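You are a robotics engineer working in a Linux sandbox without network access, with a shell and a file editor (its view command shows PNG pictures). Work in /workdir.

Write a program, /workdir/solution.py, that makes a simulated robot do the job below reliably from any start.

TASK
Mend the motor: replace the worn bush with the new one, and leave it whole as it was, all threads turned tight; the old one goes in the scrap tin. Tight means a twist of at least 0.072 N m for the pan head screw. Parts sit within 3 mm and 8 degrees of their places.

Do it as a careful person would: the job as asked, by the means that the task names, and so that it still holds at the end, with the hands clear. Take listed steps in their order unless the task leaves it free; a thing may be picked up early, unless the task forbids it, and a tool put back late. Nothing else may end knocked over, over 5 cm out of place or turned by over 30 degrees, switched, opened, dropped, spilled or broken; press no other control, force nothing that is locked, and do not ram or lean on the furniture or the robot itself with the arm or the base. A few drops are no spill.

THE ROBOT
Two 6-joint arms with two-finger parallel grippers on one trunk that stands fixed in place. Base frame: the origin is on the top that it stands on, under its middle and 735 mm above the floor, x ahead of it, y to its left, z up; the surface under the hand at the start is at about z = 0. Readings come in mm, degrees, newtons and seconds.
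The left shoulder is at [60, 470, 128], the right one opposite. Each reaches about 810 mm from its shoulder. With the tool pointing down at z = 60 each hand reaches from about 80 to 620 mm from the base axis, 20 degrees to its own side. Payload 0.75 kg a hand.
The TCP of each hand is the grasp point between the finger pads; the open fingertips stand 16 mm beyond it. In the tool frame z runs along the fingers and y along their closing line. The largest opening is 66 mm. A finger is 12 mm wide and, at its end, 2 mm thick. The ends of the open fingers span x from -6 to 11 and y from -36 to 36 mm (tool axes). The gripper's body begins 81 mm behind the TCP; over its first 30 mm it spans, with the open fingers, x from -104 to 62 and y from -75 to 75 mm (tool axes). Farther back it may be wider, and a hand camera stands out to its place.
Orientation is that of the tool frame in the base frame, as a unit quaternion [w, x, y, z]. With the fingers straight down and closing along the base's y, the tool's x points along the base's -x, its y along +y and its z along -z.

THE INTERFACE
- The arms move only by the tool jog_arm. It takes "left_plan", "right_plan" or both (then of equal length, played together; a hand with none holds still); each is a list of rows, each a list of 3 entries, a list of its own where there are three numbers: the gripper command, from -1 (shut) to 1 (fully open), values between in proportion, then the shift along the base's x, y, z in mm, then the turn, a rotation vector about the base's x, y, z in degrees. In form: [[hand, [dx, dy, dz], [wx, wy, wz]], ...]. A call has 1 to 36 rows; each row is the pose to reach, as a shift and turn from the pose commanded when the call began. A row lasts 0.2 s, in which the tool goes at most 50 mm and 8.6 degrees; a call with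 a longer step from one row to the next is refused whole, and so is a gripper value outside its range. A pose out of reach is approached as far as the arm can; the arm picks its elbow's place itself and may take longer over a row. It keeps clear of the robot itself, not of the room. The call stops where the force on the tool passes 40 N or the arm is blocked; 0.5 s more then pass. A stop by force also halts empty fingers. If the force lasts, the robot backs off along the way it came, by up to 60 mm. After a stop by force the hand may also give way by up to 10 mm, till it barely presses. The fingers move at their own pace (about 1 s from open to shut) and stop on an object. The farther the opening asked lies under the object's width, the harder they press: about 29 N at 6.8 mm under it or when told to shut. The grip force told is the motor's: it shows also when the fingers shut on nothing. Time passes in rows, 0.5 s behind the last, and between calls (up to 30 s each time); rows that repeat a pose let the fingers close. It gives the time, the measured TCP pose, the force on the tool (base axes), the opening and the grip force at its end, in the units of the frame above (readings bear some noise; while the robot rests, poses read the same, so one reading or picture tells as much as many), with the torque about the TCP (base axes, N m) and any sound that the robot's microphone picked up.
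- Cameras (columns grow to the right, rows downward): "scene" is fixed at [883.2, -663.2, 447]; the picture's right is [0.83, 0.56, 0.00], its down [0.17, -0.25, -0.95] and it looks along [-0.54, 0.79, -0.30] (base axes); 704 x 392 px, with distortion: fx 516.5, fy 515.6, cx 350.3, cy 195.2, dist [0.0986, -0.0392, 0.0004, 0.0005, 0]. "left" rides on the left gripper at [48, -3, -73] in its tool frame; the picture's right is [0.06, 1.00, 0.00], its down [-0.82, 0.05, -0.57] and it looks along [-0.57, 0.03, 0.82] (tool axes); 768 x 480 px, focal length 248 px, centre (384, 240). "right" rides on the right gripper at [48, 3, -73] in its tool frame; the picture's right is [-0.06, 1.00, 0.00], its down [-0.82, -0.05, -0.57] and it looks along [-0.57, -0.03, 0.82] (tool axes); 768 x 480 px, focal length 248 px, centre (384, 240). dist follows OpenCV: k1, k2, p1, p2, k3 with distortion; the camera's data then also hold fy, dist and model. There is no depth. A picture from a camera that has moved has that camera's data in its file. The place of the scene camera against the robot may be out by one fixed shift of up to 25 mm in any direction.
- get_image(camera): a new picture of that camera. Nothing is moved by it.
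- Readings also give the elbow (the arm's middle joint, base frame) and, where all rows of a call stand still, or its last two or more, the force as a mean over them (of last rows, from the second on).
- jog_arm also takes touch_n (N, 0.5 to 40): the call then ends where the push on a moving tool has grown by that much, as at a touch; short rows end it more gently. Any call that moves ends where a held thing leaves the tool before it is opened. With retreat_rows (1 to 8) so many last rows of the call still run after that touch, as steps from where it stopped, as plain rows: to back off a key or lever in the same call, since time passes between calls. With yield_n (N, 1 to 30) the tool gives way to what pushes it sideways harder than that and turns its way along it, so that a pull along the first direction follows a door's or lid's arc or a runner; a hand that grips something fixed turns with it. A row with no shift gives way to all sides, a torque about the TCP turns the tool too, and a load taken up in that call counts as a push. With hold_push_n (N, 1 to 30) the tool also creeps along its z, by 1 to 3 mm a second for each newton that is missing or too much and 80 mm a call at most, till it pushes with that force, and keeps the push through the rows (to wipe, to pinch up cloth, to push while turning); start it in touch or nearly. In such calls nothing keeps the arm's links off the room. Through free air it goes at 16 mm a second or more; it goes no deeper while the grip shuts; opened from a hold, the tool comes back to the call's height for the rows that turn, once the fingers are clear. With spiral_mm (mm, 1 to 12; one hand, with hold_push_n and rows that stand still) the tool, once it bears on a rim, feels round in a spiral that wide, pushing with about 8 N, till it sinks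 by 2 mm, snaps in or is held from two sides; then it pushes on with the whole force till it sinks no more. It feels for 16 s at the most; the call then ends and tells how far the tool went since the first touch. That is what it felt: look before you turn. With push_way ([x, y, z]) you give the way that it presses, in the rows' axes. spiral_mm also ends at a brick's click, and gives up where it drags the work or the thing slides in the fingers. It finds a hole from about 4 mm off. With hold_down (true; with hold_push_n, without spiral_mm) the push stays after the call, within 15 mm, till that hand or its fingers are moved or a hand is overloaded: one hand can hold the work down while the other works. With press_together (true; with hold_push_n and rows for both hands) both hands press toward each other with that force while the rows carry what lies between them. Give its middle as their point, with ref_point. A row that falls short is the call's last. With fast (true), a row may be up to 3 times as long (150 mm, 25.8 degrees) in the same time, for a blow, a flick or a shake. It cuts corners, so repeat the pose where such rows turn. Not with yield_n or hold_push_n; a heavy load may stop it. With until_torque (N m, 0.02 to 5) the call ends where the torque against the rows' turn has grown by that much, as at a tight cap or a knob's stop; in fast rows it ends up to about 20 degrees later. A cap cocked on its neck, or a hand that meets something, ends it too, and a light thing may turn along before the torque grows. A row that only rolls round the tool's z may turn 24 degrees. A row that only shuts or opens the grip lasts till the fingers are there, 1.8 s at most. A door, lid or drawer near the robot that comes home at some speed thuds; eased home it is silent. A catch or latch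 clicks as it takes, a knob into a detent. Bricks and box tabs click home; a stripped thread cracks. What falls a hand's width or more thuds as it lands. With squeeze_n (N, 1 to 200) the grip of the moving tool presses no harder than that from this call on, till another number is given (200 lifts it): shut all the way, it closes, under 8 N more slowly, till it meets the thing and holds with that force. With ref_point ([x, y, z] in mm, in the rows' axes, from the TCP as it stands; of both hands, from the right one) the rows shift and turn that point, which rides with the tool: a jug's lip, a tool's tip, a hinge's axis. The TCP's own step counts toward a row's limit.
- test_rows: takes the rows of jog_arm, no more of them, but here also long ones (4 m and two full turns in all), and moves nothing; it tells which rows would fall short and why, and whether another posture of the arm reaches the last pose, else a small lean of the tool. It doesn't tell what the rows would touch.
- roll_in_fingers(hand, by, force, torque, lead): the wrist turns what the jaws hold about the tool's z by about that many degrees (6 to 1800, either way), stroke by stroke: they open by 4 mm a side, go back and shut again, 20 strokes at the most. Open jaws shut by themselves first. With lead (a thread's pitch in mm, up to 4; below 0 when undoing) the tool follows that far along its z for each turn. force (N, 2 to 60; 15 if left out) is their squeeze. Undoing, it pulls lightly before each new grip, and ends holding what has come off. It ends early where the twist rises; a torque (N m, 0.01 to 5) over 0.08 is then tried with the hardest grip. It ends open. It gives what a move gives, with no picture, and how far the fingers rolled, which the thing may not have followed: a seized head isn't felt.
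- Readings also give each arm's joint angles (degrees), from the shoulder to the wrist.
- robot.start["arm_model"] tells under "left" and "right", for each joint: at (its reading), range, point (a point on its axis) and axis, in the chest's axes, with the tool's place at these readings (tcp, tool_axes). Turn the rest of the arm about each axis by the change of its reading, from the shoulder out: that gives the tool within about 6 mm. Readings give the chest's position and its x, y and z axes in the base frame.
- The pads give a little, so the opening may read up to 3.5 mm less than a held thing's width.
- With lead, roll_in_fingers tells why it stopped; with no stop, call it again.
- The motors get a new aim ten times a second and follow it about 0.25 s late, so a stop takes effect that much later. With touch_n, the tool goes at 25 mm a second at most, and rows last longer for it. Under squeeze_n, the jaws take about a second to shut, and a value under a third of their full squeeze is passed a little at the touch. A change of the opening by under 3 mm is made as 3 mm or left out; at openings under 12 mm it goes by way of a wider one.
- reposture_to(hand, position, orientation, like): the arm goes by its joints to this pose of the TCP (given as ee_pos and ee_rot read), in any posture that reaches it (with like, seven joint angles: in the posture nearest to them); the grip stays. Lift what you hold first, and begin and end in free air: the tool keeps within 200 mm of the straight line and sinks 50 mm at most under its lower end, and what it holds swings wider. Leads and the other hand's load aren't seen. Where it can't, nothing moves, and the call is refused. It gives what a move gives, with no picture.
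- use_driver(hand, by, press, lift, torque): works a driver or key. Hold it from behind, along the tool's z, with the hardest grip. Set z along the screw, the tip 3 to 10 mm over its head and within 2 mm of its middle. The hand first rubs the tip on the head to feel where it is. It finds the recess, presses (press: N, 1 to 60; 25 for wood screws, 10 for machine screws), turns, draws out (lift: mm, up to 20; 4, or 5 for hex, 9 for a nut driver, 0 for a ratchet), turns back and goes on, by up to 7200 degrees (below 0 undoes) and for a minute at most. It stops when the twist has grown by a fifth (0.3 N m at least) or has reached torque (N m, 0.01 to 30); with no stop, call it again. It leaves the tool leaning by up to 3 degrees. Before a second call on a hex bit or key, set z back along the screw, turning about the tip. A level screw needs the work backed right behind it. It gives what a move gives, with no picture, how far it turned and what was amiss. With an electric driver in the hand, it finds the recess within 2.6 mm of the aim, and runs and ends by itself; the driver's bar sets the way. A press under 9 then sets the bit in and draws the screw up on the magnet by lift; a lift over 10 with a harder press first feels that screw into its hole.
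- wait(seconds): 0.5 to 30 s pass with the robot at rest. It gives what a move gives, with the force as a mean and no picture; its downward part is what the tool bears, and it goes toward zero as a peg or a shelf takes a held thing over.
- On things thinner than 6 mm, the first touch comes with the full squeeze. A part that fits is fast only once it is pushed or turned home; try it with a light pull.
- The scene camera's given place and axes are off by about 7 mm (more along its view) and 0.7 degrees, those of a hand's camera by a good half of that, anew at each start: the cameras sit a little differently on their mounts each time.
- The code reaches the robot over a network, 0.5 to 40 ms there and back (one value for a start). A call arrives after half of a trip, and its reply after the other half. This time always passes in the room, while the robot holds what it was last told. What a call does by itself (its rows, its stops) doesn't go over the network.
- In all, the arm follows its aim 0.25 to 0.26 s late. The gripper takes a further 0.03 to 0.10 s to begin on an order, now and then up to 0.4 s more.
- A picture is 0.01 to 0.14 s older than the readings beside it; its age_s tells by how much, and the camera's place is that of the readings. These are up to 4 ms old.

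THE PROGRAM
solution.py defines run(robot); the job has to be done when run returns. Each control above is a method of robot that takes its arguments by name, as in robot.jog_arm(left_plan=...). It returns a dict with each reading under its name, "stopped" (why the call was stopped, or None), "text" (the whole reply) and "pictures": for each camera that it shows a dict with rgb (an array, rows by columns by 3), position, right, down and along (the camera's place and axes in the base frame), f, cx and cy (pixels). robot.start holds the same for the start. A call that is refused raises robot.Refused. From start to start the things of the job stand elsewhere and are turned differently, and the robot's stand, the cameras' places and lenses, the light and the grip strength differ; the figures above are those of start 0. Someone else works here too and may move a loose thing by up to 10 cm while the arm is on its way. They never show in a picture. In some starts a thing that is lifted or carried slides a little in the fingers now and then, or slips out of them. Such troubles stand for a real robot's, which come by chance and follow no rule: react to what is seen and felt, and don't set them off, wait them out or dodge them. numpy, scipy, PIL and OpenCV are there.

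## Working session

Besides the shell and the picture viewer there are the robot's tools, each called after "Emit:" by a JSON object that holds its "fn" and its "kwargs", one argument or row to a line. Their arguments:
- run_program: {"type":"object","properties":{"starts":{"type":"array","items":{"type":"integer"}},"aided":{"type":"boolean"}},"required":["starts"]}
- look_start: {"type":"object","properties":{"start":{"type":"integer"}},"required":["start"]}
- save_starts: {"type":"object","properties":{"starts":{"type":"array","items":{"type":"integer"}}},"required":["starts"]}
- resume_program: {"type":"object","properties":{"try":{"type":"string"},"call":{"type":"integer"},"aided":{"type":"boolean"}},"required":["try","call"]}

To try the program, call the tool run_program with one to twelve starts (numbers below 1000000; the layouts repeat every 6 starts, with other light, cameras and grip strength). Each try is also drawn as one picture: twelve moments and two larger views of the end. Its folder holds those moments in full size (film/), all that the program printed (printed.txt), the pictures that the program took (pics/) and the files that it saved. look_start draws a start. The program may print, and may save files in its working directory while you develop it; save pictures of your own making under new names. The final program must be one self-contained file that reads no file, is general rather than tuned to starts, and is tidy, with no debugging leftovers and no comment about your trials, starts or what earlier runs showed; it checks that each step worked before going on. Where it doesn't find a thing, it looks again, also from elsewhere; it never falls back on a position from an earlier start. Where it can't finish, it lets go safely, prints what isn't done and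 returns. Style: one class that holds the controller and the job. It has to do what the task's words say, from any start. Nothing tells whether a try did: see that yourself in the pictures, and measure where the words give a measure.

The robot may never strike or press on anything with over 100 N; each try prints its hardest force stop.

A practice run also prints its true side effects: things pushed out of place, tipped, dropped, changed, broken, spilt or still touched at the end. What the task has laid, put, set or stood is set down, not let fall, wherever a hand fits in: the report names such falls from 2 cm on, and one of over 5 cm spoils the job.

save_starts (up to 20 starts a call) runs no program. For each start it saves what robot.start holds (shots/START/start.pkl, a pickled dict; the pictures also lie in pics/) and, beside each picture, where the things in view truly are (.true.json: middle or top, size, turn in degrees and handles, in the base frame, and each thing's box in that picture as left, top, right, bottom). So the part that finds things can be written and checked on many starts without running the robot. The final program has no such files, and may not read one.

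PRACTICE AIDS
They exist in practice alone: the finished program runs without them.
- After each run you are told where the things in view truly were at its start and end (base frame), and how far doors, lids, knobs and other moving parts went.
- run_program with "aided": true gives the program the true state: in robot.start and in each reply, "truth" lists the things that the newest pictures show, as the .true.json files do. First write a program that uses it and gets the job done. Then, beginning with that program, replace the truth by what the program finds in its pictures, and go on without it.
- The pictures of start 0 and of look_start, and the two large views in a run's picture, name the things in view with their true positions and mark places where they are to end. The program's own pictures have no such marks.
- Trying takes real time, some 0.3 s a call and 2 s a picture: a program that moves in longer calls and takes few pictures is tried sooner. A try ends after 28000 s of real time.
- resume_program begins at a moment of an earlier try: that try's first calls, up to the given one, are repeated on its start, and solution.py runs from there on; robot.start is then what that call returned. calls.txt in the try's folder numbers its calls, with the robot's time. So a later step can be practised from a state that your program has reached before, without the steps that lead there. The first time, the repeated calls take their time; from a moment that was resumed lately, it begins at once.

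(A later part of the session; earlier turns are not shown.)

```bash
cd /workdir && cat mk.sh && cat dev/full.py && wc -l dev/core.py
```

```text
#!/bin/bash
cd /workdir; cat dev/core.py dev/devtools.py dev/$1.py > solution.py; python3 -m py_compile solution.py
def heads(s):
    T=[t for t in s.robot.truth or [] if 'centre' in t]
    cap=[t for t in T if 'end cap' in t['name']]; H=[t for t in T if 'head' in t['name']]
    out=[]
    for a in SCREW_ANGLES:
        h=[t for t in H if abs(wrap(bearing(np.array(t['centre'])-[430,-50,0])-a))<30]
        out.append((h[0]['centre'][2],h[0]['tilt']) if h else None)
    return [(t['centre'],t['tilt']) for t in cap],out
class D2(Dev):
    offs=[]
    def head_heights(s,hand,cap,empty):
        h=super().head_heights(hand,cap,empty); s.views[-1].update(cap=s.pose(hand,cap.top)[0],capaxes=s.pose(hand)[1]@cap.axes,empty=empty['id'],heights=h[0]); s.log('TRUE',heads(s)); return h
    def screw_tips(s,view,cap):
        t,p=super().screw_tips(view,cap)
        if s.offs:
            o=s.offs.pop(0); t=t+p@np.array(o); s.log('OFFSET',o)
        return t,p
def T(s,*n):
    return [(t['name'][-8:],t['centre'],t['tilt']) for t in s.robot.truth or [] if any(k in t['name'] for k in n) and 'centre' in t]
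NAMES='cal u225 u45 u315 u135 capoff off0 off1 off2 off3 way scrap swap on0 on1 on2 on3 capon t225 t45 t315 t135 end'.split()
def go(s):
    steps=s.steps()
    if not hasattr(s,'step'): s.step=0
    while s.step<len(steps):
        name=NAMES[s.step]; _,f,*a=steps[s.step]; f(*a); s.step+=1; s.checkpoint(name)
        s.log('TRUTH',T(s,'head','cap','customer') if name[0] in 'cute' else T(s,'bush','felt','retainer','slinger','customer'))
RESUME=None
def run(robot):
    s=D2(robot,RESUME); s.guarded(lambda: go(s))
1723 dev/core.py
```

```bash
cd /workdir && sed -n 1,420p dev/core.py
```

```text
from collections import namedtuple
from contextlib import suppress

import cv2
import numpy as np
from scipy.ndimage import grey_closing, map_coordinates
from scipy.optimize import least_squares
from scipy.spatial.transform import Rotation

HANDS = ("left", "right")
JOINTS = [0, 1, 3, 4, 5, 6]
UP = np.array([0.0, 0.0, 1.0])
DOWN = np.diag([-1.0, 1.0, -1.0])
FULL_GAP = 66.0
TIP = np.array([0.0, 0.0, 16.0])
PAD = np.array([3.0, 0.0, 16.0])
CORNER = np.array([8.5, 0.0, 16.0])
WRIST_TO_TCP = 199.7
MAX_REACH = 596.0
CAMERA_AT = {"left": np.array([47.6, -2.8, -72.6]), "right": np.array([47.8, 2.8, -72.5])}
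CAMERA_TURN = {"left": (-28.05, -26.47, 83.61), "right": (-26.9, -28.52, 90.19)}
TIP_CORNERS_X = (8.5, -1.9)
TAP_SCATTER = np.array([0.03, 0.05, 0.1, 0.09, 0.14, 0.1])
SOFTNESS = np.array([0.0, 0.016, 0.012, 0.04, 0.04, 0.0])

BOARD_Z = 12.0
LOW_Z = 75.0
SAFE_Z = 195.0
POST_Z = 111.6
CAP_Z = 115.0
SHAFT_Z = 162.0
CAP_HEIGHT = 41.0
CLEAR_Z = SHAFT_Z + 14
CAP_CLEAR_Z = SHAFT_Z + CAP_HEIGHT + 10
CAP_LEAN = 17.0
CAP_ROLL = -156.0
RING_LEAN = 18.0
SCREW_ANGLES = (225, 45, 315, 135)
SCREW_CIRCLE = 36.0
SCREW_LENGTH = 14.0
THREAD_LENGTH = 5.0
PITCH = 0.8
STROKE_LOSS = 10.0
THREAD_TURN = THREAD_LENGTH / PITCH * 360
# A torque stop goes by what exceeds the wrist's friction: at FIRM the true twist has already passed TIGHT.
# The strokes that follow aim for TIGHT as told by the stop itself, which is close to what the fingers can hold.
FIRM = 0.05
TIGHT = 0.072
TIN_SIZE = (90.0, 110.0)
TIN_RIM_Z = 32.0
TIN_FLOOR_Z = 16.0

LOOKOUTS = ((410, -70), (400, -150), (350, -20), (480, -130), (420, -260), (330, -120))
SEARCH_SHIFTS = ((0, 0), (-50, 60), (-50, -60), (50, 0), (10, 120), (10, -120))
# Places of the fingertips for calibration: short of the cap, height over it, lean and roll.
CAP_VIEWS = {"right": ((10, 80, 14, 0), (10, 70, 12, 75), (25, 68, 8, 150), (0, 68, 17, 160), (10, 70, 20, 75),
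                       (10, 70, 14, -60), (-10, 70, 30, 0), (110, 70, 25, 0), (25, 68, 8, -20)),
             "left": ((20, 80, 14, 0), (20, 70, 12, 75), (50, 68, 8, 150), (20, 70, 14, -60), (10, 70, 33, 0), (140, 70, 25, 0))}

# hold: height of the fingertips over the foot; opening: the gap at which they pass it, and pass between the posts;
# seat: height of the foot in the motor; lead: height of the first narrow bore over the foot;
# tint: logarithms of the wall's red/green, green/blue and brightness against the board's;
# mouth: the bore at the foot, if the two ends differ.
Ring = namedtuple("Ring", "name radius bore height hold opening soft seat lead tint mouth", defaults=[None] * 7)
SLINGER = Ring("oil slinger", 10.0, 4.5, 8.0, 3.4, 35.0, True, 110.0, 0.0, (0.6, -0.1, -0.88))
RETAINER = Ring("bush retainer", 14.4, 5.0, 30.0, 15.0, 38.0, False, 80.0, 28.0, (0.02, 0.04, -0.35), 12.5)
FELT = Ring("felt ring", 11.0, 4.5, 8.0, 2.8, 36.0, True, 100.0, 0.0, (0.01, 0.21, -0.55))
WORN_BUSH = Ring("worn bush", 8.0, 4.6, 20.0, 12.0, 31.0, False, 80.0, 0.0, (0.08, 0.07, -0.95))
NEW_BUSH = Ring("new bush", 8.0, 4.4, 20.0, 12.0, 31.0, False, 80.0, 0.0, (0.19, 0.39, -0.6))
BOSS = Ring("cap's boss", 15.75, 12.5, 18.0, 10.0, 47.0)
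SCREW_HEAD = Ring("screw", 4.4, 3.0, 3.5, 0.0, 17.0)
SCREW_ENDS = Ring("screw", 9.0, 0.0, 5.0, 0.0, 26.0)
TINT_SPREAD = (0.24, 0.22, 0.55)

# Where the parts are laid out, from the motor's axis. Both arms reach the bushes' place.
HAND_OVER = (-95, 95)
LAYOUT = {BOSS: (70, -272), SLINGER: (-55, -150), RETAINER: (-45, -215), FELT: (-55, -280),
          WORN_BUSH: HAND_OVER, NEW_BUSH: HAND_OVER}
# Each hand's free place for turning a fallen thing, and the way along which the tool has room to slant there.
STAGE = {"right": (120, -145), "left": (0, 190)}
STAGE_HEADING = -6.0

# A thing in the fingers, in the tool's frame.
Held = namedtuple("Held", "ring foot axis")
Cap = namedtuple("Cap", "top axes")


def turn(vector):
    """Rotation matrix of a rotation vector in degrees."""
    return cv2.Rodrigues(np.radians(np.asarray(vector, float)))[0]


def turn_of(matrix):
    """Rotation vector in degrees of a rotation matrix."""
    return Rotation.from_matrix(matrix).as_rotvec(degrees=True)


def about_z(angle):
    return turn([0, 0, angle])


def unit(vector):
    vector = np.asarray(vector, float)
    return vector / np.linalg.norm(vector, axis=-1, keepdims=True)


def polar(radius, angle, z=0.0):
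    angle = np.radians(angle)
    return np.stack(np.broadcast_arrays(radius * np.cos(angle), radius * np.sin(angle), z), -1).astype(float)


def bearing(vector):
    return float(np.degrees(np.arctan2(vector[1], vector[0])))


def wrap(angle, period=360.0):
    return (angle + period / 2) % period - period / 2


def leaning(heading, lean, roll=0.0):
    """Tool axes that lean toward a heading; at roll 0 the camera is behind the fingers."""
    return about_z(heading) @ turn([0, -lean, 0]) @ DOWN @ about_z(roll)


def level_grid(reach, step):
    steps = np.arange(-reach, reach + step / 2, step)
    return np.stack(np.meshgrid(steps, steps, [0.0]), -1)[:, :, 0]


def sample(image, pixels):
    return map_coordinates(image, [pixels[..., 1], pixels[..., 0]], order=1, mode="nearest")


def project(view, points):
    local = (np.asarray(points, float) - view["at"]) @ view["axes"]
    return local[..., :2] / np.maximum(local[..., 2:], 1e-3) * view["f"] + view["centre"]


def in_sight(view, points):
    return (np.abs(project(view, points) - view["centre"]) < view["centre"]).all(-1)


def rays(view, pixels):
    flat = (np.asarray(pixels, float) - view["centre"]) / view["f"]
    return np.concatenate([flat, np.ones_like(flat[..., :1])], -1) @ view["axes"].T


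def on_level(view, pixels, z):
    ray = rays(view, pixels)
    return view["at"] + ray * (z - view["at"][2]) / np.minimum(ray[..., 2:], -1e-6)


def colours(image, pixels):
    flat = pixels.reshape(-1, pixels.shape[-2], 2).astype(np.float32)
    return cv2.remap(image, flat, None, cv2.INTER_LINEAR, borderMode=cv2.BORDER_REPLICATE).reshape(*pixels.shape[:-1], 3)


def tones(view, points):
    """Logarithms of the colours seen at points."""
    return np.log(colours(view["rgb"], project(view, points)) + 25)


def hue(tone):
    return tone - tone.mean(-1, keepdims=True)


def contrast(image, pixels, steps):
    first, second = colours(image, pixels + steps), colours(image, pixels - steps)
    return np.linalg.norm(first - second, axis=-1), (first + second).mean(-1) / 2 + 25


def ring_outline(view, ring, foot, axis=UP, swell=0.0):
    """Pixels along a ring's visible edges, and the normals there. Takes many places at once."""
    foot = np.asarray(foot, float)[..., None, :]
    sight = view["at"] - foot
    near = unit(sight - (sight @ axis)[..., None] * axis)
    angle = np.radians(np.r_[0:360:15, 0:360:22.5, -60:61:15, [-87, 87] * 3])[:, None]
    radius = np.repeat([ring.radius + swell, ring.bore, ring.radius + swell], [24, 16, 15])[:, None]
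    height = np.repeat([1, 0, 0.25, 0.5, 0.75], [40, 9, 2, 2, 2])[:, None] * ring.height
    outward = np.cos(angle) * near + np.sin(angle) * np.cross(axis, near)
    points = foot + radius * outward + height * axis
    along = np.cross(axis, outward)
    along[..., -6:, :] = axis
    pixels = project(view, points)
    return pixels, unit(project(view, points + 0.1 * along) - pixels + 1e-9)[..., ::-1] * [-1, 1]


def outline_score(image, view, ring, feet, axis=UP):
    """How well a ring's outline lies on the picture's edges, for each of many places."""
    pixels, normals = ring_outline(view, ring, feet, axis)
    across, level = contrast(image, pixels, 1.5 * normals)
    along, _ = contrast(image, pixels, 1.5 * normals[..., ::-1] * [-1, 1])
    return np.sqrt(np.clip((across - 1.5 * along) / level, 0, 0.8)).mean(1)


def match_screw(points, evidence):
    """Lays a screw's shape over evidence (-1 to 1) that was sampled every half millimetre on a level grid.
    Gives the best score, the place of the head on the grid's level and the way from the tip to the head."""
    (along, across), best = np.moveaxis(level_grid(20, 0.5), -1, 0)[:2], (-np.inf,)
    ways = unit([points[0, 1] - points[0, 0], points[1, 0] - points[0, 0]])
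    for cos, sin, _ in polar(1, np.arange(0, 360, 4)):
        back, side = -along * cos - across * sin, np.abs(across * cos - along * sin)
        shape = np.uint8((back > -2.2) & (back < 16) & (side < np.where(back < 2.2, 4.5, 2.5)))
        band = cv2.dilate(shape, np.ones((11, 11))) - cv2.dilate(shape, np.ones((3, 3)))
        score = (cv2.filter2D(np.float32(evidence), -1, np.float32(shape))
                 - cv2.filter2D(np.float32(evidence.clip(0)), -1, np.float32(band)) / 2) / shape.sum()
        best = max(best, (score.max(), np.unravel_index(score.argmax(), score.shape), (cos, sin) @ ways), key=lambda entry: entry[0])
    score, cell, axis = best
    return score, points[cell], axis


VENTS = np.concatenate([
    polar(radius, sector + (np.arange(count) - (count - 1) / 2) * pitch)
    for sector in (0, 90, 180, 270)
    for radius, pitch, count in ((24.5, 22.0, 3), (34.0, 15.4, 4), (43.5, 13.0, 5))])
# Points on the open motor, from the foot of its axis: the shaft, the posts, the body and its box.
MOTOR_OUTLINE = np.concatenate([polar(0, 0, [130, SHAFT_Z]), polar(45, np.arange(45, 360, 90), POST_Z),
                                polar(48, np.arange(0, 360, 20), 75), polar(80, [165, 180, 195], 60)])


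class Unfinished(Exception):
    """The job cannot go on."""


class Stopped(Unfinished):
    """A move through free air ended early."""


class Slipped(Unfinished):
    """A thing has left the fingers."""


class MotorRepair:
    def __init__(self, robot):
        self.robot = robot
        self.chain, self.shoulder = {}, {}
        chest = np.array(robot.start["chest position"], float)
        for hand in HANDS:
            model = robot.start["arm_model"][hand]
            left, _, right = np.linalg.svd(np.array(model["tool_axes"]).T)
            self.chain[hand] = dict(
                zero=np.array(model["at"])[JOINTS], limits=np.array(model["range"])[JOINTS],
                points=np.array(model["point"])[JOINTS] + chest, axes=unit(np.array(model["axis"])[JOINTS]),
                tcp=np.array(model["tcp"]) + chest, tool=left @ right)
            self.shoulder[hand] = self.chain[hand]["points"][1]
        self.joints, self.reading, self.snaps = {}, None, 0
        self.note(robot.start)
        self.aim = {hand: self.joints[hand] + self.band(hand, self.joints[hand]).mean(0) for hand in HANDS}
        self.band_shift = {hand: np.zeros((2, 6)) for hand in HANDS}
        self.grip = {hand: 1.0 for hand in HANDS}
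        self.errors = {hand: np.zeros(12) for hand in HANDS}
        self.load = {hand: None for hand in HANDS}
        self.motor, self.places, self.wood = None, {}, {}

    def log(self, *a):
        pass

    # ---------------------------------------------------------------- kinematics

    def forward(self, hand, joints):
        """TCP position, tool axes and Jacobian (mm and degrees per degree) at these joint angles."""
        chain = self.chain[hand]
        axes, shift, points, lines = np.eye(3), np.zeros(3), [], []
        for point, axis, angle in zip(chain["points"], chain["axes"], joints - chain["zero"]):
            points.append(axes @ point + shift)
            lines.append(axes @ axis)
            axes = axes @ turn(axis * angle)
            shift = points[-1] - axes @ point
        position = axes @ chain["tcp"] + shift
        lines = np.array(lines)
        jacobian = np.vstack([np.radians(np.cross(lines, position - np.array(points))).T, lines.T])
        return position, axes @ chain["tool"], jacobian

    def inverse(self, hand, position, axes, joints):
        limits = self.chain[hand]["limits"] + [[4, -4]] * 6
        limits[2, 0] = 19.0
        weight = np.array([1, 1, 1, 3, 3, 3.0])
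        for _ in range(60):
            now, now_axes, jacobian = self.forward(hand, joints)
            miss = np.r_[position - now, turn_of(axes @ now_axes.T)] * weight
            if np.linalg.norm(miss) < 0.01:
                break
            jacobian = jacobian * weight[:, None]
            step = np.linalg.solve(jacobian.T @ jacobian + 0.003 * np.eye(6), jacobian.T @ miss)
            joints = np.clip(joints + step * min(1, 10 / np.abs(step).max()), limits[:, 0], limits[:, 1])
        return joints, np.linalg.norm(miss)

    def note(self, reply):
        """Keeps a reply, and the joint angles that fit its coarse angles and its finer pose best."""
        self.reading = reply
        self.snaps += "snap" in reply.get("text", "").partition("heard:")[2]
        for hand in HANDS:
            coarse = np.array(reply[hand + "_joint angles"], float)[JOINTS]
            position, axes, jacobian = self.forward(hand, coarse)
            read_axes = Rotation.from_quat(np.roll(reply[hand + "_ee_rot"], -1)).as_matrix()
            miss = np.r_[reply[hand + "_ee_pos"] - position, turn_of(read_axes @ axes.T)]
            weight = np.array([10, 10, 10, 15, 15, 15.0])
            self.joints[hand] = coarse + np.linalg.lstsq(
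                np.vstack([jacobian * weight[:, None], 25 * np.eye(6)]), np.r_[miss * weight, np.zeros(6)], rcond=None)[0]
        return reply

    def pose(self, hand, point=TIP):
        """Where a point of the tool truly is, and the tool's true axes."""
        position, axes, _ = self.forward(hand, self.joints[hand] + self.errors[hand][:6])
        return position + axes @ point, axes

    def gap(self, hand):
        return self.reading[hand + "_finger_gap"]

    def attitude(self, hand, place, lean=0.0, roll=0.0):
        """Tool axes that lean away from the shoulder; at roll 0 the camera is on the shoulder's side."""
        return leaning(bearing(place - self.shoulder[hand]), lean, roll)

    def facing_out(self, hand, place, lean):
        """Tool axes with the camera on the far side and the closing line level."""
        return leaning(bearing(place - self.shoulder[hand]) - 180 - CAP_ROLL, lean, 180)

    def least_lean(self, hand, place, reach=MAX_REACH):
        """The least lean with which the fingertips reach this place."""
        way = place - self.shoulder[hand]
        leans = np.arange(0.0, 70.0, 0.25)
        tool = polar(WRIST_TO_TCP + TIP[2], leans)
        return leans[np.argmax(np.hypot(np.linalg.norm(way[:2]) - tool[:, 1], way[2] + tool[:, 0]) <= reach)]

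    # ---------------------------------------------------------------- motion

    def band(self, hand, joints):
        """How far each joint's aim leads it when it creeps down (row 0) or up (row 1) against friction."""
        position, axes, _ = self.forward(hand, joints)
        load = np.linalg.norm((position - WRIST_TO_TCP * axes[:, 2] - self.shoulder[hand])[:2]) - 400
        return np.array([[-0.25, -1.52 - 0.0058 * load, -1.05, -0.2, -0.3, -0.3],
                         [0.28, -0.32 - 0.0015 * load, 0.05, 0.2, 0.15, 0.35]])

    def send(self, hand, aims, gaps=None, **options):
        """Plays a list of joint aims, and of finger openings if given, as rows of jog_arm. Tells whether all ran."""
        plan, last = [], self.aim[hand]
        for aim, gap in zip(aims, gaps or [None] * len(aims)):
            (before, before_axes, _), (after, after_axes, _) = self.forward(hand, last), self.forward(hand, aim)
            only_rolls = np.array_equal(aim[:5], last[:5])
            swing = np.linalg.norm(turn_of(after_axes @ before_axes.T)) / (23.5 if only_rolls else 8.2)
            count = int(max(np.linalg.norm(after - before) / 45, swing)) + 1
            plan += [(way, gap) for way in np.linspace(last, aim, count + 1)[1:]]
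            last = aim
        for first in range(0, len(plan), 36):
            start, start_axes, _ = self.forward(hand, self.aim[hand])
            rows = []
            for aim, gap in plan[first:first + 36]:
                position, axes, _ = self.forward(hand, aim)
                if gap is not None:
                    self.grip[hand] = float(np.clip(2 * gap / FULL_GAP - 1, -1, 1))
                rows.append([self.grip[hand], (position - start).tolist(), turn_of(axes @ start_axes.T).tolist()])
            reply = self.note(self.robot.jog_arm(**{hand + "_plan": rows}, **options))
            self.aim[hand] = aim
            if reply["stopped"]:
                self.log("STOP", reply["stopped"])
                self.hold_here(hand)
            self.check_loads(hand if "left the tool" in (reply["stopped"] or "") else None)
            if reply["stopped"]:
                return False
        return True

    def check_loads(self, emptied):
        """If a hand has lost its load, takes it clear with the fingers nearly shut and breaks off what is being done."""
        for hand, ring in self.load.items():
            if ring and (hand == emptied or not self.holds(hand, ring)):
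                self.log("SLIPPED", ring.name, self.pose(hand)[0], self.gap(hand))
                self.let_go(hand, self.gap(hand) + 7)
                raise Slipped(f"the {ring.name} slipped out of the fingers")

    def hold_here(self, hand):
        """Gives the arm an absolute aim that holds it where it stands, after the robot moved the aim by itself."""
        self.band_shift[hand][:] = 0
        self.aim[hand] = self.joints[hand] + self.band(hand, self.joints[hand]).mean(0)
        self.fix_aim(hand)

    def fix_aim(self, hand):
        position, axes, _ = self.forward(hand, self.aim[hand])
        try:
            self.note(self.robot.reposture_to(hand=hand, position=position.tolist(),
                                              orientation=np.roll(Rotation.from_matrix(axes).as_quat(), 1).tolist()))
        except self.robot.Refused as refusal:
            self.log("REFUSED", refusal)
            self.aim[hand] = self.joints[hand].copy()

    def learn_band(self, hand, before, heading):
        """Updates the friction band from how the joints followed a move through free air."""
        joints = self.joints[hand]
        lead = self.aim[hand] - joints - self.band(hand, joints)
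        shift = self.band_shift[hand]
        for j in range(6):
            if heading[j]:
                side = int(heading[j] > 0)
                if (joints[j] - before[j]) * heading[j] > 0.5:
                    shift[:, j] += 0.4 * np.clip(lead[side, j] - shift[side, j], -1, 1)

    def follow(self, hand, poses, point=TIP, free=True):
        """Carries a point of the tool through poses, with the aim leading each joint by its friction.
        A free move is one that should touch nothing."""
        offsets = self.errors[hand][:6]
        before = joints = self.joints[hand]
        lead = self.aim[hand] - joints
        anchor, heading, aims = joints.copy(), np.zeros(6), []
        for index, (place, axes) in enumerate(poses, 1):
            joints, miss = self.inverse(hand, place - axes @ point, axes, joints + offsets)
            joints = joints - offsets
            if miss > (2 if index == len(poses) else 25):
                raise Unfinished(f"a place is out of the {hand} arm's reach")
            moving = np.abs(joints - anchor) > 0.08
            heading[moving] = np.sign(joints - anchor)[moving]
            anchor[moving] = joints[moving]
            band = self.band(hand, joints) + self.band_shift[hand]
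            lead = np.where(heading > 0, band[1], np.where(heading < 0, band[0], lead))
            aims.append(joints + lead)
        done = self.send(hand, aims)
        if free and not done:
            raise Stopped(f"the {hand} arm was stopped on its way")
        if free:
            self.learn_band(hand, before, heading)

    def glide(self, hand, place, axes=None, point=TIP, step=25.0, free=True):
```

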